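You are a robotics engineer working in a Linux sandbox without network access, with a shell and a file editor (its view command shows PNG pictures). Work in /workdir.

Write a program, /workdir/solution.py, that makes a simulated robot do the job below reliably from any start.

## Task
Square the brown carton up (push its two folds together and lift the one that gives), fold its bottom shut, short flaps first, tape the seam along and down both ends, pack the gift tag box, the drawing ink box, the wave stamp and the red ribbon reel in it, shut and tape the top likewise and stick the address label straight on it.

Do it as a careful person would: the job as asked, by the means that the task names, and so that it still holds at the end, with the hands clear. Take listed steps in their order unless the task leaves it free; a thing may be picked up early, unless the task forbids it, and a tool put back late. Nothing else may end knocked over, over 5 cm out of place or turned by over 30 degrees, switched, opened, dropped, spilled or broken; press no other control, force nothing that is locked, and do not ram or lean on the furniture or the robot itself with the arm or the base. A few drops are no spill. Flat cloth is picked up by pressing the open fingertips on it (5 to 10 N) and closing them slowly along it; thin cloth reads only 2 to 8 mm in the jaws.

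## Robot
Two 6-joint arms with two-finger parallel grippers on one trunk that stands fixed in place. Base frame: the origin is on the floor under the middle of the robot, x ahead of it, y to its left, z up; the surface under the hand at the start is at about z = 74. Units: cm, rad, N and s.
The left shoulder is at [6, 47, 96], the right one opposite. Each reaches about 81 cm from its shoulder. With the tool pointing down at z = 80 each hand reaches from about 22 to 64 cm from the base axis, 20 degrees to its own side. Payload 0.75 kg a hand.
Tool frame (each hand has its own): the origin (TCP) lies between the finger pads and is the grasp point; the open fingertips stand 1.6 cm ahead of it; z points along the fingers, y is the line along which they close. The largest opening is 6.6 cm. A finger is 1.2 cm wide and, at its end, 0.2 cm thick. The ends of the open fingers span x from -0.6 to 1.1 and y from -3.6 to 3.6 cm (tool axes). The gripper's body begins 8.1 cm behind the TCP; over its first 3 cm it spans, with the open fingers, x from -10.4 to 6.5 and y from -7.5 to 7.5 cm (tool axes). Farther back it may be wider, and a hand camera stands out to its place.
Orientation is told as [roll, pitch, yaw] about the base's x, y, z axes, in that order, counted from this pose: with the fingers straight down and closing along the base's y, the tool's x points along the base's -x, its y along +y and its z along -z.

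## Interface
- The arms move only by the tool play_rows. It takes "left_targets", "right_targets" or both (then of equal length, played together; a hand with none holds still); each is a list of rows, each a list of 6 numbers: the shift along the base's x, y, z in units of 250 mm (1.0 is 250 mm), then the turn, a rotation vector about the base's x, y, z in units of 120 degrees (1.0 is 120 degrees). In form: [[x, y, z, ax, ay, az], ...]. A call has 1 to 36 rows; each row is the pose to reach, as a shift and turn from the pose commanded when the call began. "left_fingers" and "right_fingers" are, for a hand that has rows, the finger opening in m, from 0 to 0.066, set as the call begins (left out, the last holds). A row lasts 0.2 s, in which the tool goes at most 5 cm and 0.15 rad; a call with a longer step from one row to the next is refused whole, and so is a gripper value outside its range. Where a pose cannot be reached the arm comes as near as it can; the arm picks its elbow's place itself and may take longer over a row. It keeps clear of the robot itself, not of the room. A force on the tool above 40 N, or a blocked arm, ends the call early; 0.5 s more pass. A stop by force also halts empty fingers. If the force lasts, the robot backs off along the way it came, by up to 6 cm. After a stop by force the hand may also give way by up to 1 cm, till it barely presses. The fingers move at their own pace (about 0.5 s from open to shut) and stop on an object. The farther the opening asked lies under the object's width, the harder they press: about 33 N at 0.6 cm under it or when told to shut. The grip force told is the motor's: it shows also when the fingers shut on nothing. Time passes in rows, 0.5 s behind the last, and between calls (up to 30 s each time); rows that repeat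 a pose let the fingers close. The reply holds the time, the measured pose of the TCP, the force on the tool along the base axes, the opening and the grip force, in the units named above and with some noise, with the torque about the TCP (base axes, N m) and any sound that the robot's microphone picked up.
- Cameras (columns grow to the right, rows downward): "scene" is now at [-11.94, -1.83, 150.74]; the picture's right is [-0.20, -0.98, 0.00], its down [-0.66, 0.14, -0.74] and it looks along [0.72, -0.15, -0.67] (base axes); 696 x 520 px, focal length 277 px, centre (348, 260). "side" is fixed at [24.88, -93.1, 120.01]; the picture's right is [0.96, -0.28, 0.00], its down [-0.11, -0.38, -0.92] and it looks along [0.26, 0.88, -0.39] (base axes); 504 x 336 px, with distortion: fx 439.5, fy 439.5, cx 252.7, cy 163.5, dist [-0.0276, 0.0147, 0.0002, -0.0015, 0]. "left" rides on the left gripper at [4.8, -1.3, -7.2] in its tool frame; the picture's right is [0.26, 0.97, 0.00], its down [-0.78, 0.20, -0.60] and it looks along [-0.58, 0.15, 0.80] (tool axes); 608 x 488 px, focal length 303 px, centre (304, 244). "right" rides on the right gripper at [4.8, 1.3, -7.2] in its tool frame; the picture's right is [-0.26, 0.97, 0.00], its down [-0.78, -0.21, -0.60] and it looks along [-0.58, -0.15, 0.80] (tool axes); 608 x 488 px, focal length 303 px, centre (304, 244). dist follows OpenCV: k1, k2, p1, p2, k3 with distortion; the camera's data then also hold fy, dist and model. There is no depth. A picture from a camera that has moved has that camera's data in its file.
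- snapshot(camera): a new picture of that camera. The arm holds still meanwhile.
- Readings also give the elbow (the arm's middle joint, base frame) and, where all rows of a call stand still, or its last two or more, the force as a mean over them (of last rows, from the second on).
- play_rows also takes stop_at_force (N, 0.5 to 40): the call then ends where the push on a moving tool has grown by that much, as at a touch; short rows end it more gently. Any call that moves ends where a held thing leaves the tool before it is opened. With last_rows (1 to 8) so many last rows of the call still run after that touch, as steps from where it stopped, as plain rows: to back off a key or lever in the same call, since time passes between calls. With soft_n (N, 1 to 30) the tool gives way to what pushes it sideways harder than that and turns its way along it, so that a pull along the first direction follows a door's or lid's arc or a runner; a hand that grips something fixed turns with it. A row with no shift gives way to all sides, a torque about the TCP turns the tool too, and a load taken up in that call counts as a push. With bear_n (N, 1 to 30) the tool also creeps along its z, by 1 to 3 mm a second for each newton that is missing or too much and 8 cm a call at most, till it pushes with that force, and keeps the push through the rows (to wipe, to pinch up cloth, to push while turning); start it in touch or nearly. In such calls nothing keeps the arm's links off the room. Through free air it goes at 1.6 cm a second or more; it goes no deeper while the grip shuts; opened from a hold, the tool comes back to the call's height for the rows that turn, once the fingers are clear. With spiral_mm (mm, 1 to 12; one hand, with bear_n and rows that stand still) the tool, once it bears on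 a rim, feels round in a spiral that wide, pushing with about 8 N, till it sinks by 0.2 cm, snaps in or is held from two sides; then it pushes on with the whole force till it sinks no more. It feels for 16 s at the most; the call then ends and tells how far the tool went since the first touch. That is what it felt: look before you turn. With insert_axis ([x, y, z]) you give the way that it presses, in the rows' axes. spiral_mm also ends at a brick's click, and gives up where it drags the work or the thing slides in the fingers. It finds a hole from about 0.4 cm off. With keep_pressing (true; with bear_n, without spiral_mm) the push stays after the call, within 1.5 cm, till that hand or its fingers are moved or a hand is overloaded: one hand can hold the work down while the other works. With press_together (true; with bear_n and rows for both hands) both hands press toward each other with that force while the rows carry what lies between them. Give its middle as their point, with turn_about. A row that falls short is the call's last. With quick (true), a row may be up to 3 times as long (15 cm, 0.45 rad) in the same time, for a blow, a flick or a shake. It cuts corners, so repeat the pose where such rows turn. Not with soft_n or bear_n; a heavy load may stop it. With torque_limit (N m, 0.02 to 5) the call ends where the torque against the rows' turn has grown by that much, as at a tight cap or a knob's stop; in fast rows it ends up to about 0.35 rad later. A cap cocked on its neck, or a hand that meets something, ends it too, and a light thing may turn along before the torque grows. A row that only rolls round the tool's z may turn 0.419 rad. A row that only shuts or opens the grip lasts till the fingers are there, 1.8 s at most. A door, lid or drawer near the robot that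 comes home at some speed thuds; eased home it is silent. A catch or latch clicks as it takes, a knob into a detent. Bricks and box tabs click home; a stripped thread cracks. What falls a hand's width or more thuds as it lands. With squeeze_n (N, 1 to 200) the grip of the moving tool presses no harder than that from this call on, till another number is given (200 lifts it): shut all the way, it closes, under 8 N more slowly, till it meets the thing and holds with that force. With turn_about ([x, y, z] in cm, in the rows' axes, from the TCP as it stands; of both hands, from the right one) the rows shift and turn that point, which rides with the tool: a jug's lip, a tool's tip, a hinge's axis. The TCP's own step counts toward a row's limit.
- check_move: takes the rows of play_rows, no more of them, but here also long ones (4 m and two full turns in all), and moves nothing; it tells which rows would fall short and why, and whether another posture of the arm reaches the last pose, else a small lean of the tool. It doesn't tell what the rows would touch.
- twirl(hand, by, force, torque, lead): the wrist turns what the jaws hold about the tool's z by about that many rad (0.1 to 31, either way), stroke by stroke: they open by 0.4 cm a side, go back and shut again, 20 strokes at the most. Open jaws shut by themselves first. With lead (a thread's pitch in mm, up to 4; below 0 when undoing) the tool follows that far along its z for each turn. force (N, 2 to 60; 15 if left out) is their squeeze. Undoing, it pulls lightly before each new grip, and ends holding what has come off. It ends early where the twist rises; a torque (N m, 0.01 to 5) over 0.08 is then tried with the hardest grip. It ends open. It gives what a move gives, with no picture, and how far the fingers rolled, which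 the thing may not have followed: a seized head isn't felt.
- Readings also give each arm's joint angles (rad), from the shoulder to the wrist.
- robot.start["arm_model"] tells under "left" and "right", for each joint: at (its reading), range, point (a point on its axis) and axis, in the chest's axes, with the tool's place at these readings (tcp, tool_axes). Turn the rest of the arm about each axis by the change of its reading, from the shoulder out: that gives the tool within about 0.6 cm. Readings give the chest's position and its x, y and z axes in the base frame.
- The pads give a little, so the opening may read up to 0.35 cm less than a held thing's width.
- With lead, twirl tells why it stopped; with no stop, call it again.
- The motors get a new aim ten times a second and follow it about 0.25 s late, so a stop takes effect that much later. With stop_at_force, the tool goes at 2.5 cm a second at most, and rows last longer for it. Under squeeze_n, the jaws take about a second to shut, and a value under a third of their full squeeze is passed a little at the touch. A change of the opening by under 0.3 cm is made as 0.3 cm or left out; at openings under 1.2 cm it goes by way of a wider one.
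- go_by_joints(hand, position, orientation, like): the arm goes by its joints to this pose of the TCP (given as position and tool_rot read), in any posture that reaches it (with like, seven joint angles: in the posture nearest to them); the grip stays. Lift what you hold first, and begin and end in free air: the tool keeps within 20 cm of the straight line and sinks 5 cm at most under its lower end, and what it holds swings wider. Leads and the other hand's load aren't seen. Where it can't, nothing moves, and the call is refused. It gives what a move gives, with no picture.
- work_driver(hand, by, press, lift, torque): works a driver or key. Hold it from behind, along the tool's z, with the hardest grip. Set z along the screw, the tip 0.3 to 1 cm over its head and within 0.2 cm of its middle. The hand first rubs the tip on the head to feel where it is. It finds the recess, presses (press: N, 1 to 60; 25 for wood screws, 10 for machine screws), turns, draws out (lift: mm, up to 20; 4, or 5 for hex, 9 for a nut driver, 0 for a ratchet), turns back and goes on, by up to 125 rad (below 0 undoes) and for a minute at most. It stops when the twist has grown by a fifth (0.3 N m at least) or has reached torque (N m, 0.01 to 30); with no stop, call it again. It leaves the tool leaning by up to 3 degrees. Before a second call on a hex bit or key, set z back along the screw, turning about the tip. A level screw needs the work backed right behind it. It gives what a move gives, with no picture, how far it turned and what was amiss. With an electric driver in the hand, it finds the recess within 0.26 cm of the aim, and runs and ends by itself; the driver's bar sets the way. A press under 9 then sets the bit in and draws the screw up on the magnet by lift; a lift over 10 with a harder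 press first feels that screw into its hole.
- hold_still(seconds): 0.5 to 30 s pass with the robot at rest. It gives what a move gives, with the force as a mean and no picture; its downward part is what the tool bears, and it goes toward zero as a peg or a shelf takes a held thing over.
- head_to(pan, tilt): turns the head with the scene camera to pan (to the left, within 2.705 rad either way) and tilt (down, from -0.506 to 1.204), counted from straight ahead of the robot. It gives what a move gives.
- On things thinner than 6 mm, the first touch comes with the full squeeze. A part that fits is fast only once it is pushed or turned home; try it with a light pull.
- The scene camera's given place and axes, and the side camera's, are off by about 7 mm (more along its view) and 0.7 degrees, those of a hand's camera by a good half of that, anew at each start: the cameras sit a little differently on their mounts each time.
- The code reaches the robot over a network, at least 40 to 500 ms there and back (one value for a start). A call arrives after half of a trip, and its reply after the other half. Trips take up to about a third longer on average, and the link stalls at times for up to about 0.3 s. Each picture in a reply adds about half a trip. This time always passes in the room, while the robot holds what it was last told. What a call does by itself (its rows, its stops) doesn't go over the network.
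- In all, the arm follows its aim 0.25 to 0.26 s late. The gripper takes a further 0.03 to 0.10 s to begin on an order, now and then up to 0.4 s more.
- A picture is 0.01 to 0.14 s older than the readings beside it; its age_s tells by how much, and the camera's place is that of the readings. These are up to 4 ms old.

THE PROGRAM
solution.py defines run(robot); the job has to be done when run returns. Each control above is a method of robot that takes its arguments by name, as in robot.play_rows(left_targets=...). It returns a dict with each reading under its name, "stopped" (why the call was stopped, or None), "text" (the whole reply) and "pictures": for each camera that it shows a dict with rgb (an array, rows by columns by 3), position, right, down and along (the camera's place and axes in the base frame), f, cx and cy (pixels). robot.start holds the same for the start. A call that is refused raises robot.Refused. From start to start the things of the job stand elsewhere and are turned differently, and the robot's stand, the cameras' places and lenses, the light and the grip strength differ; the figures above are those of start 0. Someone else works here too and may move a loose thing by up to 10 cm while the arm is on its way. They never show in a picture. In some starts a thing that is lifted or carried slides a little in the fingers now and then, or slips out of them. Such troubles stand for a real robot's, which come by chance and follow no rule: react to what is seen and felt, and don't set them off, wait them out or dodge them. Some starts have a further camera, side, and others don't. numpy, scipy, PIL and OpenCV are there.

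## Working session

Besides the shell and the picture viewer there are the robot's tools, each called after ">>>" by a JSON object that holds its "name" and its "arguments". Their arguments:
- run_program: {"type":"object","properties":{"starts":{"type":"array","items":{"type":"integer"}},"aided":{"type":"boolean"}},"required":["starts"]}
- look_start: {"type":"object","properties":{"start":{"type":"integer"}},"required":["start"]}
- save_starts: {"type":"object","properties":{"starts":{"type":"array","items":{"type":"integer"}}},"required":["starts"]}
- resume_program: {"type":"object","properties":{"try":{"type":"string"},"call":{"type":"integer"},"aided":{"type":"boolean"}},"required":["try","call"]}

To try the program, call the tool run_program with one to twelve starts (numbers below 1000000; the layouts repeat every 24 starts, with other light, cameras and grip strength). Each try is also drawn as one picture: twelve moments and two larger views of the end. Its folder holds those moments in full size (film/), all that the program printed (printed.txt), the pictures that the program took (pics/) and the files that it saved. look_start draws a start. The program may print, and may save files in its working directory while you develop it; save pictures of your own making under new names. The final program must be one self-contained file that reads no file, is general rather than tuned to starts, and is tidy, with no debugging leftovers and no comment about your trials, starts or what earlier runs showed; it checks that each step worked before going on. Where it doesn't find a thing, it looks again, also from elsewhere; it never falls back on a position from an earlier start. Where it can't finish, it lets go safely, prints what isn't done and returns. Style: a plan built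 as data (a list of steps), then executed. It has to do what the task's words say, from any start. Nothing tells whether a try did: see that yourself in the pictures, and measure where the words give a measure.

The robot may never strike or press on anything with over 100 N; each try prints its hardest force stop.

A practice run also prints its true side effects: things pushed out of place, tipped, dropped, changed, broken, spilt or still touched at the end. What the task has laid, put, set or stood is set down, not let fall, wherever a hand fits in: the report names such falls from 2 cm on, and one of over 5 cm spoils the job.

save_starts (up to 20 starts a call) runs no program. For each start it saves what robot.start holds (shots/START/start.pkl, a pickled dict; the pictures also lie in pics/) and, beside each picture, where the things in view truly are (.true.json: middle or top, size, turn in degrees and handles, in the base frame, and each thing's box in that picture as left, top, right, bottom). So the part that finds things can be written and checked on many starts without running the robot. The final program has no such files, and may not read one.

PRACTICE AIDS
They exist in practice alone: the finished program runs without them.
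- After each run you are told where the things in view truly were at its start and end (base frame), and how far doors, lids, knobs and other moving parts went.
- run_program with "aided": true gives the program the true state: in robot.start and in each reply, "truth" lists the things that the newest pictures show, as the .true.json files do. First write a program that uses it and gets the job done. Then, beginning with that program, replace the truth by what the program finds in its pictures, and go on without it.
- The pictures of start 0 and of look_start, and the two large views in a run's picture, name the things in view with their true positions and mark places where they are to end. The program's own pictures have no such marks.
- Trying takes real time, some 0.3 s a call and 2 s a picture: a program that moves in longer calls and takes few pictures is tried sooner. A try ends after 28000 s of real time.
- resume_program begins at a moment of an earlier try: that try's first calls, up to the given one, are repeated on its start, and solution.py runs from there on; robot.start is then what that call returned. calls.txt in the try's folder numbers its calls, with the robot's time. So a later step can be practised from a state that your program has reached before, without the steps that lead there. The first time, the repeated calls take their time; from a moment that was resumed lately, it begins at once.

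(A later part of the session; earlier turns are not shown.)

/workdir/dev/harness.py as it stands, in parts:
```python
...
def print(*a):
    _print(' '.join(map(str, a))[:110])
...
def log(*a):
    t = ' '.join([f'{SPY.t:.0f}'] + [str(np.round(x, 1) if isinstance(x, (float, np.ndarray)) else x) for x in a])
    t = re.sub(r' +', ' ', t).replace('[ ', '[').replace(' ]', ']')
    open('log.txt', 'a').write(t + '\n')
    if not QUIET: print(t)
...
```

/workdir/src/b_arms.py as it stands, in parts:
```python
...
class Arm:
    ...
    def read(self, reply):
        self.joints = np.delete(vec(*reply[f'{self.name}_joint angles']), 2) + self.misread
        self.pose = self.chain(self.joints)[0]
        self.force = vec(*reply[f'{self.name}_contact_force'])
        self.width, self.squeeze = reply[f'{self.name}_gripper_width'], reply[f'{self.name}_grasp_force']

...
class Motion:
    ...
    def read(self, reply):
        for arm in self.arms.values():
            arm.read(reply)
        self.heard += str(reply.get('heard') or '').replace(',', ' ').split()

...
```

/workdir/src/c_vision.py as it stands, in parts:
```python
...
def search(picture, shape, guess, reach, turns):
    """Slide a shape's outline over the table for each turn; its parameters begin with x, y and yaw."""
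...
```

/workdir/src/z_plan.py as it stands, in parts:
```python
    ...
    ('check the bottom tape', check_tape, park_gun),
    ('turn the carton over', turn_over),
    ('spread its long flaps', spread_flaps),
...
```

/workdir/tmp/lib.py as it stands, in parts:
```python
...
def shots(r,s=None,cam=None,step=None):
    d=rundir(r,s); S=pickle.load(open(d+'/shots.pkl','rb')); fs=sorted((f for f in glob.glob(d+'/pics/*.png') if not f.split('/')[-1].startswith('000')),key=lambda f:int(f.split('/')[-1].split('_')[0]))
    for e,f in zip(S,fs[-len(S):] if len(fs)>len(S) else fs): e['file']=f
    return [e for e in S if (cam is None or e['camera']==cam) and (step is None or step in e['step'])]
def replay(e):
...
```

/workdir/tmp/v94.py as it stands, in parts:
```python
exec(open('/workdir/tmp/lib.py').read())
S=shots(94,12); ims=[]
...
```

View /workdir/runs/094_start18/film.png

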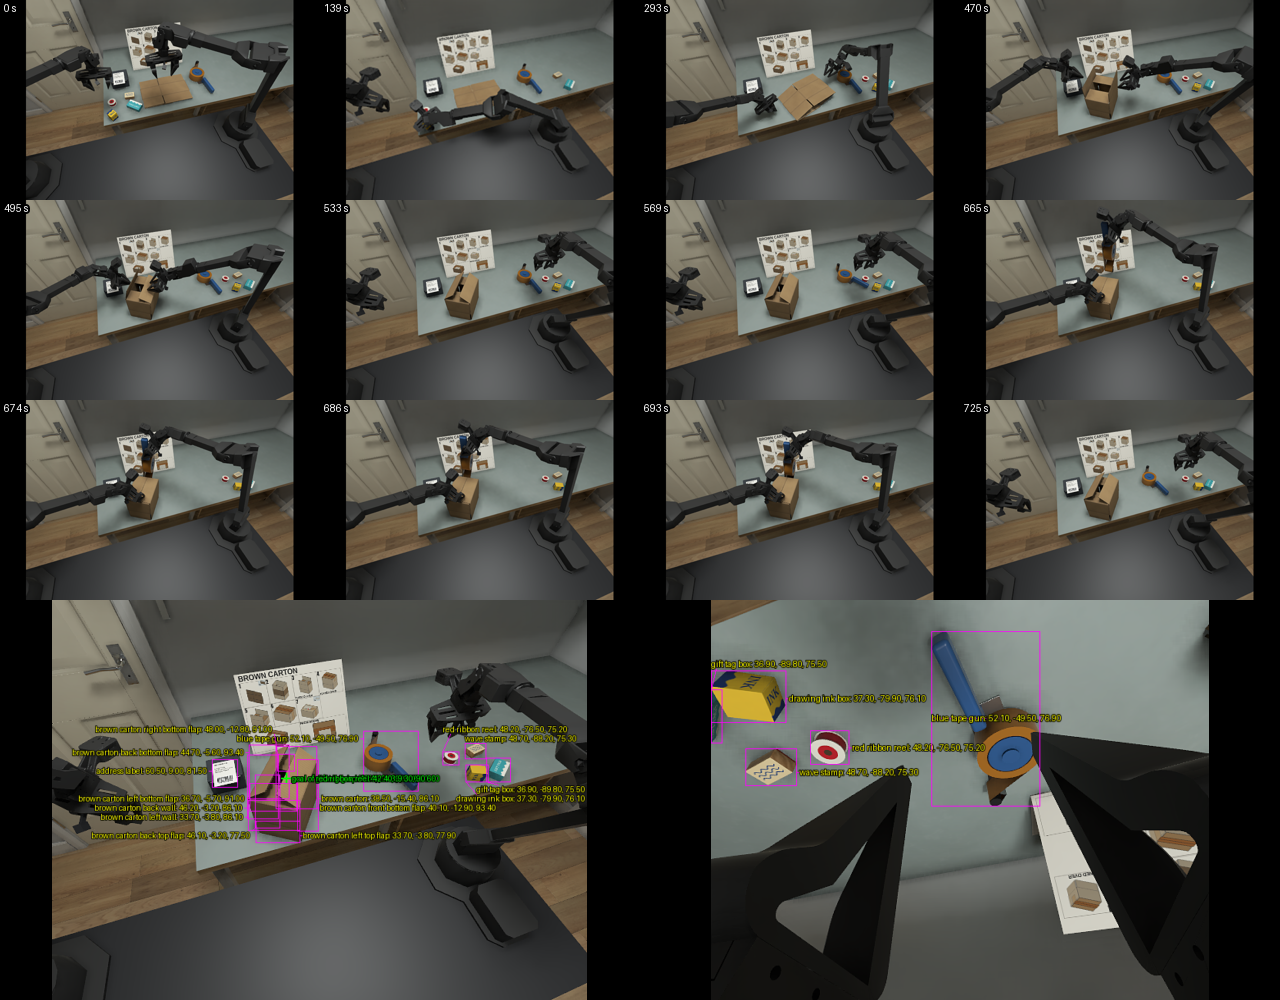

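```bash
cd /workdir; cat > tmp/fe2.py <<'E'
import glob,re,sys,numpy as np
num=r'(-?[\d.]+)'
for d in sorted(sum([glob.glob('/workdir/runs/%s_*'%r) for r in sys.argv[1:]],[])):
    T=open(d+'/text.txt').read()
    snd=[(float(re.search(r't: ([\d.]+)',b)[1]),re.search(r'heard: (.*)',b)[1]) for b in T.split('\n#') if 'heard: ' in b and re.search(r't: ([\d.]+)',b)]
    cur=None;prev=0;out=[]
    for l in open(d+'/log.txt'):
        if ' firmness ' in l or ' reds ' in l:
            if out: print(*out); out=[]
            if 'reds' in l: print('      ',l.strip())
            else: out=[d[14:].replace('_start','/'),l.split()[0],'f'+l.split()[2],'g'+l.split()[3][:2]]
        m=re.search(r'^(\d+) stage '+num+' '+num+' '+num+' w '+num,l)
        if m: t=int(m[1]); cur=[float(x) for x in m.groups()[1:]]; s=''.join(''.join(w[0] for w in x.replace(',',' ').split()) for tt,x in snd if max(prev,t-3.2)+0.5<tt<=t+0.5); prev=t; continue
        m=re.search(r'gun est \[([^\]]*)\].*TRUE \[([^\]]*)\] bank '+num+' yaw '+num+' lean '+num+r' F \[([^\]]*)\]',l)
        if m and cur:
            e,tr,F=[np.array([float(x) for x in m[i].split()]) for i in (1,2,6)]
            if cur[0]==11.6: out.append(f'({tr[1]:.1f} {tr[2]:.1f} y{m[4]} F{F[0]:.0f} {s})'.replace(' )',')'))
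            cur=None
    if out: print(*out)
E
python3 tmp/fe2.py 094; python3 tmp/ne3.py 094 4 21 17 97 99 101 96 7 9 11 | cut -c1-250
```

```text
094/101 616 f1.6 g21 (-0.6 -7.2 y0 F13) (0.1 -5.3 y2 F12) (1.1 -3.0 y0 F9 r)
094/101 627 f1.8 g21 (-0.6 -7.2 y2 F14) (0.4 -5.4 y2 F12) (1.0 -3.4 y2 F10 r)
094/101 638 f1.8 g21 (-0.3 -8.0 y-1 F13) (0.8 -5.6 y0 F11) (0.9 -3.6 y4 F9 r)
094/101 720 f1.6 g21 (0.0 -7.3 y-2 F14) (0.7 -5.0 y0 F12 r) (1.4 -2.7 y-1 F12 r) (1.5 -0.5 y2 F6 r)
       835 reds 7.5 6.9 6.0
094/101 1336 f1.6 g22 (-0.9 -7.4 y-2 F12 r) (0.3 -5.1 y0 F12 rsr) (0.9 -2.4 y1 F13 r) (1.7 0.5 y2 F8 r)
       1454 reds 8.4 8.0 7.7
094/11 837 f1.1 g32 (0.4 -6.8 y1 F12) (0.2 -4.6 y2 F11 r) (0.1 -2.0 y3 F8 r) (0.8 0.4 y1 F5 rr)
       996 reds 9.2 8.9 8.9
094/11 1622 f1.2 g31 (-0.2 -6.2 y5 F11 r) (0.0 -3.9 y2 F10 sr) (0.5 -1.5 y1 F10 r) (0.2 0.8 y3 F6)
       1783 reds 7.6 7.8 6.9
094/17 753 f1.1 g33 (0.1 -6.3 y0 F11) (0.2 -4.6 y-2 F10 r) (0.3 -1.9 y0 F7 r) (1.0 0.8 y1 F4 r)
       880 reds 8.8 8.3 8.2
094/17 1412 f1.1 g33 (0.3 -6.5 y-2 F12 r) (0.5 -4.4 y-2 F11 rsr) (0.4 -2.0 y0 F10 r) (0.4 0.0 y0 F5)
       1548 reds 9.6 8.5 8.7
094/18 665 f1.6 g21 (0.3 -7.3 y-1 F12) (0.7 -5.3 y-1 F10) (1.1 -2.6 y2 F10 r)
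094/18 676 f1.8 g22 (-0.1 -7.4 y2 F12) (0.6 -5.4 y3 F10) (1.2 -3.2 y2 F9 r)
094/18 686 f1.8 g21 (-0.4 -7.9 y4 F11) (0.6 -5.9 y2 F11) (1.2 -3.7 y3 F11 r)
094/21 625 f1.6 g23 (0.1 -7.8 y1 F13) (0.6 -5.6 y1 F12) (0.9 -3.3 y0 F11 r)
094/21 635 f1.8 g22 (-0.1 -7.8 y2 F13) (0.1 -5.9 y4 F12) (1.2 -3.5 y5 F12 r)
094/21 645 f1.8 g23 (-0.2 -8.3 y4 F13) (0.4 -6.2 y6 F11) (1.2 -4.0 y5 F11 r)
094/21 717 f1.6 g23 (0.1 -7.0 y1 F13) (0.7 -4.9 y-1 F12 r) (1.0 -2.6 y-1 F11 r) (1.5 0.2 y0 F6 r)
       830 reds 8.1 6.5 7.4
094/21 1300 f1.6 g22 (0.1 -6.9 y-1 F11 r) (0.4 -4.7 y0 F10 rsr) (0.6 -2.3 y2 F10 r) (1.2 0.3 y2 F6 r)
       1406 reds 7.4 7.3 6.4
094/4 623 f1.6 g20 (-0.5 -7.4 y-2 F12) (0.6 -5.2 y-2 F10 r) (1.0 -2.9 y-1 F8 r) (1.4 -0.3 y-1 F7 r)
       736 reds 9.0 8.2 9.6
094/4 1214 f1.6 g19 (-0.9 -7.3 y-1 F11 r) (0.1 -5.0 y-1 F10 rsr) (1.1 -2.4 y0 F9 r) (1.3 -0.4 y2 F5 r)
       1330 reds 9.3 10.3 8.6
094/7 666 f1.5 g24 (0.4 -7.4 y-3 F12) (0.3 -5.2 y-2 F11 r) (0.8 -2.9 y0 F8 r) (1.1 -0.2 y-1 F6 r)
       790 reds 9.2 9.0 8.3
094/7 1283 f1.5 g25 (0.6 -6.5 y0 F11 r) (0.4 -4.2 y2 F11 sr) (0.9 -1.9 y2 F9 r) (1.3 0.6 y-1 F5)
       1406 reds 9.1 9.0 7.9
094/9 622 f1.1 g33 (0.3 -6.9 y0 F11) (0.6 -4.7 y-2 F9 r) (0.9 -2.2 y-2 F9 r) (0.8 -0.1 y-2 F5 r)
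       743 reds 8.9 8.8 9.0
094/9 1261 f1.1 g33 (0.1 -7.2 y-1 F11 r) (0.3 -4.8 y1 F11 rsr) (0.4 -2.4 y1 F10 r) (0.6 -0.4 y0 F7 r)
       1382 reds 9.1 8.6 8.1
094/96 642 f1.3 g29 (0.5 -7.1 y-1 F9) (0.4 -5.0 y0 F11 r) (0.7 -2.7 y-1 F9 r) (0.7 -0.2 y0 F5 r)
       772 reds 9.4 8.6 8.3
094/96 1315 f1.3 g28 (0.5 -7.1 y1 F10 r) (0.5 -4.9 y2 F10 rsr) (0.6 -2.6 y2 F9 r) (0.6 -0.5 y2 F6 r)
       1447 reds 7.8 7.9 7.6
094/97 554 f1.1 g33 (0.3 -6.8 y1 F11) (0.4 -4.9 y-2 F7 r) (0.3 -2.5 y3 F6 r) (0.8 0.3 y0 F4 r)
       664 reds 9.3 7.9 8.8
094/97 1135 f1.1 g33 (0.3 -7.1 y0 F10 r) (0.5 -5.0 y0 F8 rsr) (0.5 -2.4 y1 F8 r) (1.4 0.5 y-1 F4 r)
       1245 reds 9.2 9.2 9.1
094/99 691 f1.1 g32 (-0.2 -7.7 y2 F11) (0.5 -5.7 y-2 F8) (0.7 -3.2 y1 F6 r)
094/99 704 f1.5 g31 (0.6 -8.1 y-1 F11) (0.9 -5.9 y-1 F11) (0.7 -3.9 y-2 F7 r)
094/99 716 f1.8 g32 (0.3 -8.1 y0 F12) (0.5 -6.4 y1 F12) (1.0 -3.9 y1 F8 r)
094/99 797 f1.1 g32 (0.4 -7.1 y2 F9) (0.3 -4.9 y1 F9 r) (0.5 -2.7 y0 F8 r) (0.8 0.1 y1 F5 r)
       924 reds 6.8 5.5 4.7
4 678 w2.3 (-9.3 1.1 y0 F3 r) (-12.2 1.5 y1 F2) (-12.3 -0.6 y0 F2) (-11.7 -2.2 y3 F-9 r) (-11.5 -3.9 y-2 F-6 r) (-11.5 -5.7 y-3 F-5 r) (-11.7 -7.5 y-3 F-6) (-11.6 -8.6 y-2 F-6)
     731 blues -36 -37 -35
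4 1274 w2.3 (-9.2 1.1 y1 F3 r) (-12.8 0.9 y3 F3) (-12.6 -0.8 y2 F-0) (-11.7 -2.7 y6 F-8) (-11.7 -4.0 y3 F-4 r) (-11.8 -6.3 y-1 F-3 rsr) (-11.7 -7.6 y0 F-4 r) (-11.8 -8.8 y0 F-7)
     1326 blues -15 -18 -20
     655 TROUBLE in tape the bottom : the tape does not stick ['tape_seam:2191', 'start_tape:2123']
21 775 w2.3 (-8.9 1.1 y1 F3 r) (-12.2 1.2 y1 F4) (-12.4 -0.9 y1 F1) (-11.5 -2.3 y2 F-9 r) (-11.6 -3.7 y-1 F-6) (-11.6 -5.7 y0 F-6 r) (-11.6 -7.3 y0 F-6) (-11.6 -8.6 y-1 F-7)
     826 blues -54 -55 -56
21 1352 w2.2 (-9.3 1.1 y1 F3 r) (-12.3 1.3 y2 F3) (-12.4 -0.6 y2 F0) (-11.6 -2.3 y4 F-8 r) (-11.5 -3.3 y2 F-6) (-11.5 -5.5 y0 F-2 rsr) (-11.6 -6.8 y0 F-3 r) (-11.6 -8.0 y1 F-7)
     1402 blues -51 -51 -54
17 819 w2.2 (-12.4 -1.1 y-1 F2) (-12.7 1.0 y1 F3) (-13.0 -0.6 y0 F1) (-11.7 -1.0 y0 F-4) (-11.5 -2.3 y1 F-5 r) (-11.7 -3.9 y0 F-5) (-11.7 -5.4 y1 F-5 r) (-11.6 -6.5 y1 F-5)
     876 blues -54 -58 -58
17 1485 w2.2 (-12.4 -1.0 y-1 F3) (-12.9 1.1 y1 F3) (-13.1 -0.6 y1 F-1) (-11.6 -1.0 y1 F-5 r) (-11.5 -2.5 y1 F-4 r) (-11.6 -4.3 y1 F-5 r) (-11.6 -5.8 y1 F-3 sr) (-11.6 -7.0 y1 F-2 r)
     1543 blues -57 -56 -57
97 608 w2.2 (-9.7 1.1 y1 F4 r) (-12.7 1.4 y1 F3) (-12.7 -0.6 y1 F0) (-11.6 -0.8 y0 F-4 r) (-11.5 -2.3 y0 F-5 r) (-11.6 -4.2 y0 F-5 r) (-11.6 -5.6 y0 F-4) (-11.5 -6.8 y0 F-5)
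     660 blues -45 -45 -44
97 1190 w2.2 (-9.7 1.1 y1 F3 r) (-12.6 1.3 y1 F5) (-12.5 -0.5 y1 F0) (-11.6 -1.1 y0 F-4 r) (-11.6 -2.7 y1 F-3 r) (-11.4 -4.2 y0 F-2 r) (-11.5 -5.6 y0 F-1 sr) (-11.6 -6.7 y0 F-5 r)
     1240 blues -16 -19 -21
     728 TROUBLE in tape the bottom : the tape does not stick ['tape_seam:2191', 'start_tape:2123']
99 861 w2.2 (-12.0 -0.9 y-1 F1 r) (-12.4 1.2 y1 F4) (-12.6 -0.7 y1 F-0) (-11.7 -1.7 y1 F-6 r) (-11.6 -2.3 y0 F-5 r) (-11.6 -4.6 y-1 F-4 r) (-11.6 -6.1 y-1 F-5) (-11.6 -7.6 y0 F-5)
     919 blues -40 -39 -38
     649 TROUBLE in tape the bottom : the tape does not stick ['tape_seam:2191', 'start_tape:2123']
101 777 w2.2 (-9.5 1.1 y0 F4 r) (-12.1 1.8 y2 F4) (-11.8 0.1 y0 F1) (-11.6 -2.0 y4 F-9 r) (-11.6 -2.9 y1 F-5 r) (-11.5 -4.7 y0 F-6 r) (-11.5 -6.5 y0 F-6) (-11.7 -7.9 y0 F-7)
     831 blues -57 -57 -59
101 1396 w2.2 (-9.7 1.1 y2 F3 r) (-12.7 1.6 y2 F2) (-12.6 -0.1 y2 F-0) (-11.7 -1.9 y5 F-7) (-11.7 -3.0 y4 F-4 r) (-11.7 -4.7 y4 F-5 r) (-11.7 -6.4 y2 F-4 sr) (-11.6 -7.4 y3 F-4 r)
     1450 blues -51 -55 -57
96 706 w2.2 (-9.4 1.3 y0 F2 r) (-12.1 1.7 y1 F3) (-12.1 -0.3 y2 F0) (-11.6 -1.3 y1 F-5 r) (-11.6 -2.8 y-2 F-5 r) (-11.6 -4.5 y-2 F-5 r) (-11.6 -6.3 y-2 F-5) (-11.7 -7.5 y-1 F-6)
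     766 blues -47 -45 -46
96 1382 w2.2 (-9.7 1.2 y1 F4 r) (-12.6 1.4 y2 F3) (-12.3 -0.2 y2 F-0) (-11.5 -0.9 y2 F-5 r) (-11.5 -2.6 y1 F-5 r) (-11.6 -4.5 y2 F-5 r) (-11.7 -6.4 y2 F-4 sr) (-11.6 -7.7 y2 F-5 r)
     1442 blues -14 -18 -22
7 728 w2.2 (-9.2 1.3 y-1 F3 r) (-12.5 1.3 y-2 F3) (-12.3 -0.4 y-1 F-1) (-11.6 -1.7 y-1 F-7 r) (-11.5 -3.0 y-2 F-4 r) (-11.6 -5.4 y-2 F-4 r) (-11.6 -6.6 y-2 F-5) (-11.6 -7.9 y-2 F-6)
     785 blues -39 -37 -38
7 1346 w2.2 (-12.3 -0.9 y-1 F1) (-12.8 1.2 y1 F3) (-12.8 -0.3 y1 F-0) (-11.6 -1.6 y2 F-6) (-11.6 -2.6 y2 F-4 r) (-11.6 -4.8 y1 F-5 r) (-11.7 -6.7 y2 F-6 sr) (-11.7 -7.8 y2 F-5)
     1402 blues -17 -21 -22
9 682 w2.2 (-9.5 1.2 y0 F4 r) (-12.7 1.3 y-1 F4) (-12.7 -0.4 y0 F0) (-11.7 -1.1 y-1 F-6 r) (-11.7 -2.6 y-1 F-4 r) (-11.6 -4.2 y-1 F-5 r) (-11.6 -5.6 y-1 F-3) (-11.6 -7.0 y-1 F-6)
     738 blues -41 -41 -41
9 1323 w2.2 (-9.7 1.2 y0 F2 r) (-12.5 1.4 y0 F3) (-12.5 -0.4 y0 F1) (-11.7 -0.8 y0 F-6 r) (-11.6 -2.5 y0 F-4 r) (-11.6 -4.3 y0 F-2 r) (-11.6 -5.3 y0 F-2 sr) (-11.6 -6.8 y-1 F-3 r)
     1377 blues -21 -24 -29
11 919 w2.2 (-10.1 1.0 y0 F3 r) (-12.6 1.2 y-1 F3) (-13.0 -0.6 y-1 F0) (-11.7 -0.8 y-2 F-5 r) (-11.6 -2.5 y-3 F-4 r) (-11.5 -4.5 y-3 F-3 r) (-11.6 -5.9 y-3 F-5) (-11.6 -7.0 y-3 F-4)
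     990 blues -44 -47 -48
11 1712 w2.2 (-12.3 -0.6 y-2 F2) (-12.9 1.4 y0 F2) (-13.3 -0.5 y0 F-0) (-11.5 -0.7 y-1 F-3 r) (-11.7 -2.7 y0 F-5 r) (-11.7 -4.2 y0 F-4 r) (-11.6 -5.7 y0 F-3 sr) (-11.5 -6.9 y1 F-4 r)
     1777 blues -22 -26 -32
```

```bash
cd /workdir; for d in runs/09[1234]_*; do echo -n "$(basename $d) "; grep -A3 'squeezed.* w 4.0' $d/log.txt | grep -E 'squeezed.*w 4.0|TRUE' | sed -E 's/.*squeezed L \[[^]]*\] d (\[[^]]*\]) F (\[[^]]*\]).*R \[[^]]*\] d (\[[^]]*\]) F (\[[^]]*\]).*/L\1\2 R\3\4/; s/.*TRUE c (\[[^]]*\]) ex [^ ]* ez (\[[^]]*\]).*/-> \1 \2;/' | sed 's/\. / /g; s/\.\]/]/g' | tr '\n' ' ' | cut -c1-260; echo; done | grep 'L\['; python3 - <<'E'
import pickle
exec(open('/workdir/tmp/lib.py').read())
S=shots(94,99,'scene','turn the carton'); 
for e in S[:12]: print(e['file'][-14:],round(e['t']) if 't' in e else '')
job,_=replay(S[0]); print(job.edge)
E
```

```text
091_start11 L[0.3 0.1 0.1][-3 14 2] R[0.4 -0.1 0.2][-4 -10 0] -> [42.8 -14.6 92] [-0.02, -0.18, -0.98]; -> [43.4 -15.6 82.2] [0.02, 0.05, 1.0]; 
091_start13 L[0.7 0.3 0.3][-3 15 2] R[0.6 -0.4 0.1][-3 -13 2] -> [43.4 -14.7 92.5] [-0.02, -0.13, -0.99]; -> [44 -15.4 81.9] [0.02, 0.04, 1.0]; 
091_start14 L[0.6 0.1 -0.1][-3 15 3] R[0.4 -0.3 0.1][-3 -12 2] -> [44.6 -14.1 92] [-0.02, -0.18, -0.98]; -> [43.9 -15.2 81.7] [0.01, 0.02, 1.0]; 
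091_start15 L[0.3 0.1 0.6][-1 13 2] R[0.1 -0 0][-5 -10 2] -> [44 -14.4 92.6] [-0.01, -0.09, -1.0]; -> [43.7 -14.8 82.1] [0.0, -0.01, 1.0]; 
091_start17 L[0 -0.2 -0][-3 14 2] R[0.2 0.2 0.1][-4 -10 2] -> [44.2 -14.3 92] [-0.02, -0.21, -0.98]; -> [44.1 -15.2 81.7] [0.01, 0.02, 1.0]; 
091_start19 L[0.3 -0 0.3][-1 12 1] R[0.3 -0.1 0][-1 -10 2] -> [43.8 -14.5 92.2] [-0.01, -0.16, -0.99]; -> [44.3 -14.7 83.6] [0.0, -0.12, 0.99]; 
091_start20 L[0.4 -0 -0.1][-2 14 3] R[0.2 -0.1 -0][-5 -12 2] -> [43 -14.7 92.3] [-0.02, -0.17, -0.98]; -> [43.3 -15.6 81.7] [0.01, 0.05, 1.0]; 
091_start21 L[0.2 0.1 0][-3 15 2] R[0.2 -0.2 0][-5 -11 4] -> [43.6 -14.2 92.2] [-0.01, -0.14, -0.99]; -> [44.2 -15.1 81.9] [0.01, 0.01, 1.0]; 
091_start23 L[0.7 0.3 0.2][-2 15 3] R[0.3 -0.4 -0][-4 -13 2] -> [44.7 -14.4 92.1] [-0.02, -0.17, -0.98]; -> [44.6 -15.3 81.9] [0.01, 0.02, 1.0]; 
091_start9 L[0.4 0.2 0.1][-4 17 2] R[0.3 -0.3 0.1][-2 -12 1] -> [43.5 -14.6 92.1] [-0.02, -0.16, -0.99]; -> [43.6 -15.5 82] [0.01, 0.06, 1.0]; 
092_start10 L[0.1 0.2 -0.3][-2 12 3] R[0.2 0.1 0.1][-4 -11 3] -> [45.6 -14.7 87.5] [-0.01, -0.23, -0.97]; L[-0.1 0.1 0.1][-3 16 3] R[0.3 -0 0.2][-4 -14 3] -> [45.3 -13.3 91.8] [-0.01, -0.21, -0.98]; -> [44.4 -15.4 81.8] [0.0, 0.12, 0.99]; 
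092_start16 L[0.3 0 0.2][-2 13 2] R[0.1 0.2 0.1][-4 -12 5] -> [41.5 -14.3 92.1] [-0.01, -0.15, -0.99]; -> [44.6 -14.8 83.5] [0.0, -0.15, 0.99]; 
092_start17 L[-0.2 -0.2 -0][-3 12 2] R[0.1 0.1 0.1][-1 -10 1] -> [43.9 -14.3 91.9] [-0.01, -0.18, -0.98]; -> [44.2 -15.2 81.7] [0.01, 0.04, 1.0]; 
092_start18 L[0.2 0.1 0.2][-2 12 0] R[0.2 -0.1 -0][-3 -10 1] -> [42.3 -14.5 92.6] [-0.0, -0.13, -0.99]; -> [43.9 -14.8 83.2] [0.0, -0.17, 0.99]; 
092_start2 L[0.3 0.1 -0.1][-3 15 2] R[0.3 -0.1 0][-4 -11 1] -> [43.3 -14.5 92.2] [-0.01, -0.15, -0.99]; -> [43.9 -15.4 81.8] [0.01, 0.05, 1.0]; 
092_start21 L[0.2 0.1 0.2][-4 15 2] R[0.3 -0.1 0][-2 -11 2] -> [45.1 -14.3 92.4] [-0.01, -0.13, -0.99]; -> [44.4 -15.3 81.9] [0.01, 0.02, 1.0]; 
092_start22 L[0.3 0.1 0.2][-3 14 3] R[0.2 -0.1 -0][-3 -12 3] -> [43.2 -14.1 92.4] [-0.01, -0.13, -0.99]; -> [42.9 -14.8 81.9] [0.01, -0.01, 1.0]; 
092_start23 L[0.5 0.3 -0.1][-5 15 4] R[0.3 -0.4 -0][-4 -12 2] -> [45.4 -14.3 92] [-0.02, -0.19, -0.98]; -> [44.3 -15.3 81.7] [0.01, 0.06, 1.0]; 
092_start4 L[0.4 0 0.3][-5 16 2] R[0.3 -0.3 0.1][-3 -12 1] -> [43.2 -14.4 92.3] [-0.02, -0.14, -0.99]; -> [42.9 -15.3 82] [0.01, 0.01, 1.0]; 
092_start8 L[0.5 0.1 0.1][-3 13 2] R[0.3 -0.2 0][-4 -11 2] -> [43.4 -14.7 92.1] [-0.02, -0.17, -0.98]; -> [43.8 -15.5 81.9] [0.02, 0.04, 1.0]; 
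093_start101 L[0.7 0.5 -0.1][-3 14 3] R[0.4 -0.4 0.2][-5 -12 2] -> [44.9 -13.8 91.8] [-0.02, -0.18, -0.98]; 
093_start14 L[0.4 0.1 0.2][-2 14 2] R[0.3 -0.3 0][-4 -13 2] -> [44 -14.4 92.4] [-0.01, -0.12, -0.99]; 
093_start18 L[0.3 0 -0.2][-2 15 3] R[0.4 -0.2 0.1][-5 -13 4] -> [42.7 -14.6 92.3] [-0.01, -0.15, -0.99]; 
093_start22 L[0.4 -0.1 0.1][-4 16 3] R[0.3 -0.1 0][-5 -12 2] -> [43.2 -14.2 92.2] [-0.01, -0.17, -0.99]; 
093_start23 L[0.8 0.4 0][-3 16 3] R[0.4 -0.6 0][-4 -13 3] -> [44.8 -14.4 91.9] [-0.02, -0.2, -0.98]; 
093_start6 L[0 0.1 -0.1][-3 14 2] R[0.3 0.2 0][-1 -11 1] -> [41.6 -14.4 92.1] [-0.02, -0.17, -0.99]; 
093_start96 L[0.2 0.1 0.4][-2 13 3] R[0.2 -0 0][-4 -10 2] -> [41.8 -14.6 92.6] [-0.01, -0.08, -1.0]; 
094_start101 L[0.5 0.5 -0.2][-3 16 2] R[0.3 -0.5 0.1][-5 -14 2] -> [44.5 -13.7 92] [-0.02, -0.19, -0.98]; 
094_start11 L[0.3 -0.1 0.4][-2 13 1] R[0.2 -0 0][-4 -12 2] -> [42.9 -14.7 92.3] [-0.02, -0.16, -0.99]; 
094_start17 L[0 -0.1 0.3][-2 12 1] R[0.2 0 0.2][-0 -11 2] -> [44.3 -14.2 92] [-0.01, -0.17, -0.99]; 
094_start21 L[0.3 0.1 0.2][-4 16 2] R[0.3 -0.2 -0.1][-2 -11 1] -> [43.2 -14.3 92.4] [-0.01, -0.12, -0.99]; 
094_start4 L[0.3 -0 0.1][-3 16 3] R[0.3 -0.2 0.1][-3 -12 4] -> [43.2 -14.3 92.1] [-0.02, -0.17, -0.98]; 
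094_start7 L[0.4 0.2 0.3][-2 15 1] R[0.3 -0.1 0][-5 -12 2] -> [43.4 -14.3 92.5] [-0.01, -0.12, -0.99]; 
094_start9 L[0.3 0.3 -0.1][-3 15 2] R[0.5 -0.2 0][-5 -12 1] -> [43.2 -14.6 92.3] [-0.01, -0.17, -0.99]; 
094_start96 L[0.2 0 0][-2 13 2] R[0.2 -0.1 0.1][-4 -10 3] -> [42.3 -14.3 92.2] [-0.01, -0.14, -0.99]; 
094_start97 L[0.1 -0.1 0.2][-2 13 3] R[0.2 0 0][-3 -10 2] -> [43.3 -14.5 92.3] [-0.01, -0.15, -0.99]; 
094_start99 L[0.3 0.1 0.2][-3 13 2] R[0.3 -0.1 0][-3 -11 2] -> [43.6 -14.9 86.2] [-0.0, -0.01, -1.0]; L[0.3 -0.1 -0.1][-2 17 3] R[0.2 -0.2 0][-4 -13 2] -> [43.5 -14.7 91.1] [-0.02, -0.14, -0.99]; L[0.4 -0.1 -0][-2 16 2] R[0.3 -0.2 0][-4 -12 2] -> [40.5 -15 86.3] [-0.0, -0
/629_scene.png 928
/642_scene.png 953
/649_scene.png 966
/655_scene.png 978
/664_scene.png 994
/673_scene.png 1016
/674_scene.png 1016
/678_scene.png 1020
/691_scene.png 1044
/704_scene.png 1068
/717_scene.png 1092
/731_scene.png 1117
30.0
```

```bash
cd /workdir; awk '$1>=1318' runs/094_start99/log.txt | grep -v ' box ' | cut -c1-150 | tail -32; python3 - <<'E'
import cv2,numpy as np,glob
d='/workdir/runs/094_start99/pics/'
ims=[cv2.resize(cv2.imread(d+f'{n}_scene.png')[130:330,200:440],None,fx=2.2,fy=2.2,interpolation=cv2.INTER_CUBIC) for n in (649,664,673)]
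cv2.imwrite('/workdir/tmp/m.png',np.hstack(ims))
E
ls runs/094_start99/film
```

```text
1347 slid L [44. -5.9 84.6] d [0.3 0.2 -0.] F [-4. 8. 3.] w 0.0 R [43.2 -23.9 84.5] d [0.1 -0. -0.] F [-4. -4. 2.] w 6.6
1356 TRUE c [40.7 -14.7 86.1] ex -3.8 ez [0.0, -0.0, -1.0] th 89 bb90 fb90 lb90 rb90
1368 squeezed L [40.7 -5.8 84.8] d [0.3 0. 0.2] F [-2. 11. 3.] w 0.0 R [39.8 -23.7 84.5] d [0.2 -0.1 -0.1] F [-4. -6. 2.] w 6.6
1370 slid L [43.7 -6.1 85.] d [0. 0. 0.4] F [-4. 10. 2.] w 0.0 R [43.2 -24. 84.7] d [0.2 -0.1 0.1] F [-4. -6. 2.] w 6.6
1379 TRUE c [40.7 -14.8 86.1] ex -3.2 ez [0.0, -0.0, -1.0] th 89 bb90 fb90 lb90 rb90
1392 squeezed L [40.8 -6. 83.2] d [0.4 -0.1 -0.] F [-2. 16. 2.] w 0.0 R [40.1 -23.9 83.2] d [0.3 -0.2 0.] F [-4. -12. 2.] w 4.0
1394 risen (np.float64(-0.3), 95, 95) (np.float64(-0.1), 96, 94) (np.float64(0.1), 98, 94) (np.float64(6.7), 35, 74)
1394 TRUE c [40.5 -15. 86.3] ex -4.4 ez [-0.0, -0.02, -1.0] th 89 bb90 fb90 lb90 rb90
1406 TRUE c [40.5 -14.9 86.1] ex -3.1 ez [0.0, -0.0, -1.0] th 89 bb90 fb90 lb90 rb90
1420 squeezed L [40.2 -5.9 84.5] d [0. 0.1 -0.1] F [-1. 6. 1.] w 0.0 R [40. -23.9 84.5] d [0.4 -0.1 -0.] F [-1. -3. 1.] w 6.6
1423 slid L [43.6 -5.9 84.6] d [-0.1 0.3 0.] F [-4. 8. 4.] w 0.0 R [43.2 -23.9 84.5] d [0.1 -0. -0.] F [-4. -5. 2.] w 6.6
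1432 TRUE c [40.5 -14.7 86.1] ex -3.8 ez [0.0, -0.0, -1.0] th 89 bb90 fb90 lb90 rb90
1443 squeezed L [40.5 -5.8 84.8] d [0.3 0. 0.2] F [-2. 10. 2.] w 0.0 R [39.6 -23.8 84.5] d [0.2 -0.2 -0.] F [-3. -8. 2.] w 6.6
1447 slid L [44.1 -6.1 84.7] d [0.4 0.1 0.1] F [-4. 11. 2.] w 0.0 R [43.2 -24. 84.7] d [0.1 -0.1 0.2] F [-4. -7. 3.] w 6.6
1456 TRUE c [40.5 -14.8 86.1] ex -3.3 ez [-0.0, -0.0, -1.0] th 89 bb90 fb90 lb90 rb90
1467 squeezed L [40.7 -6. 83.5] d [0.4 0. 0.3] F [-2. 17. 2.] w 0.0 R [40. -23.8 83.3] d [0.4 -0.1 0.1] F [-4. -14. 2.] w 4.0
1470 risen (np.float64(-0.2), 97, 95) (np.float64(-0.0), 95, 95) (np.float64(0.1), 95, 95) (np.float64(7.6), 36, 72)
1470 TRUE c [40.5 -14.8 86.2] ex -4.1 ez [0.0, -0.01, -1.0] th 89 bb90 fb90 lb90 rb90
1481 TRUE c [40. -14.8 86.1] ex -2.8 ez [-0.0, -0.0, -1.0] th 89 bb90 fb90 lb90 rb90
1493 squeezed L [39.9 -5.9 84.4] d [0.2 0.1 -0.2] F [-2. 7. 0.] w 0.0 R [39.4 -23.8 84.5] d [0.3 -0.1 -0.] F [-4. -3. 2.] w 6.6
1496 slid L [43.9 -6. 84.7] d [0.2 0.1 0.1] F [-4. 8. 2.] w 0.0 R [43.3 -23.9 84.5] d [0.2 -0.1 -0.] F [-4. -5. 2.] w 6.6
1505 TRUE c [40. -14.7 86.1] ex -3.5 ez [-0.0, -0.0, -1.0] th 89 bb90 fb90 lb90 rb90
1517 squeezed L [40.2 -5.8 84.7] d [0.3 0.1 0.1] F [-1. 9. 2.] w 0.0 R [39.5 -23.7 84.5] d [0.4 -0.1 -0.1] F [-2. -8. 2.] w 6.6
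1520 slid L [43.9 -6. 84.9] d [0.2 0.1 0.3] F [-4. 11. 2.] w 0.0 R [43.3 -24. 84.5] d [0.2 -0.1 -0.1] F [-4. -7. 2.] w 6.6
1529 TRUE c [40. -14.8 86.1] ex -3.3 ez [-0.0, -0.0, -1.0] th 89 bb89 fb90 lb90 rb90
1540 squeezed L [40. -5.9 84.8] d [0.2 0. 0.2] F [-2. 12. 2.] w 0.0 R [39.4 -23.8 84.6] d [0.3 -0.2 0.] F [-4. -9. 3.] w 6.6
1544 slid L [44. -5.9 85.] d [0.2 0.2 0.4] F [-4. 14. 1.] w 0.0 R [43.3 -23.9 84.7] d [0.2 0. 0.1] F [-4. -9. 2.] w 6.6
1553 TRUE c [40.1 -14.7 86.1] ex -3.0 ez [0.0, -0.0, -1.0] th 89 bb89 fb90 lb90 rb90
1564 squeezed L [40.3 -5.8 83.8] d [0.5 0. 0.6] F [-2. 20. 3.] w 0.0 R [39.5 -23.7 83.2] d [0.4 -0.1 0.] F [-4. -16. 2.] w 4.0
1566 risen (np.float64(-0.2), 100, 95) (np.float64(-0.0), 100, 95) (np.float64(0.1), 100, 95) (np.float64(7.8), 35, 71)
1566 TRUE c [40. -14.8 86.2] ex -4.1 ez [-0.0, -0.01, -1.0] th 89 bb89 fb90 lb90 rb90
1572 TROUBLE in turn the carton over : the carton slips between the hands ['turn_over:2330', 'lift_box:2324']
00_0s.png
01_687s.png
02_803s.png
03_864s.png
04_881s.png
05_978s.png
06_1141s.png
07_1247s.png
08_1356s.png
09_1432s.png
10_1505s.png
11_1586s.png
```

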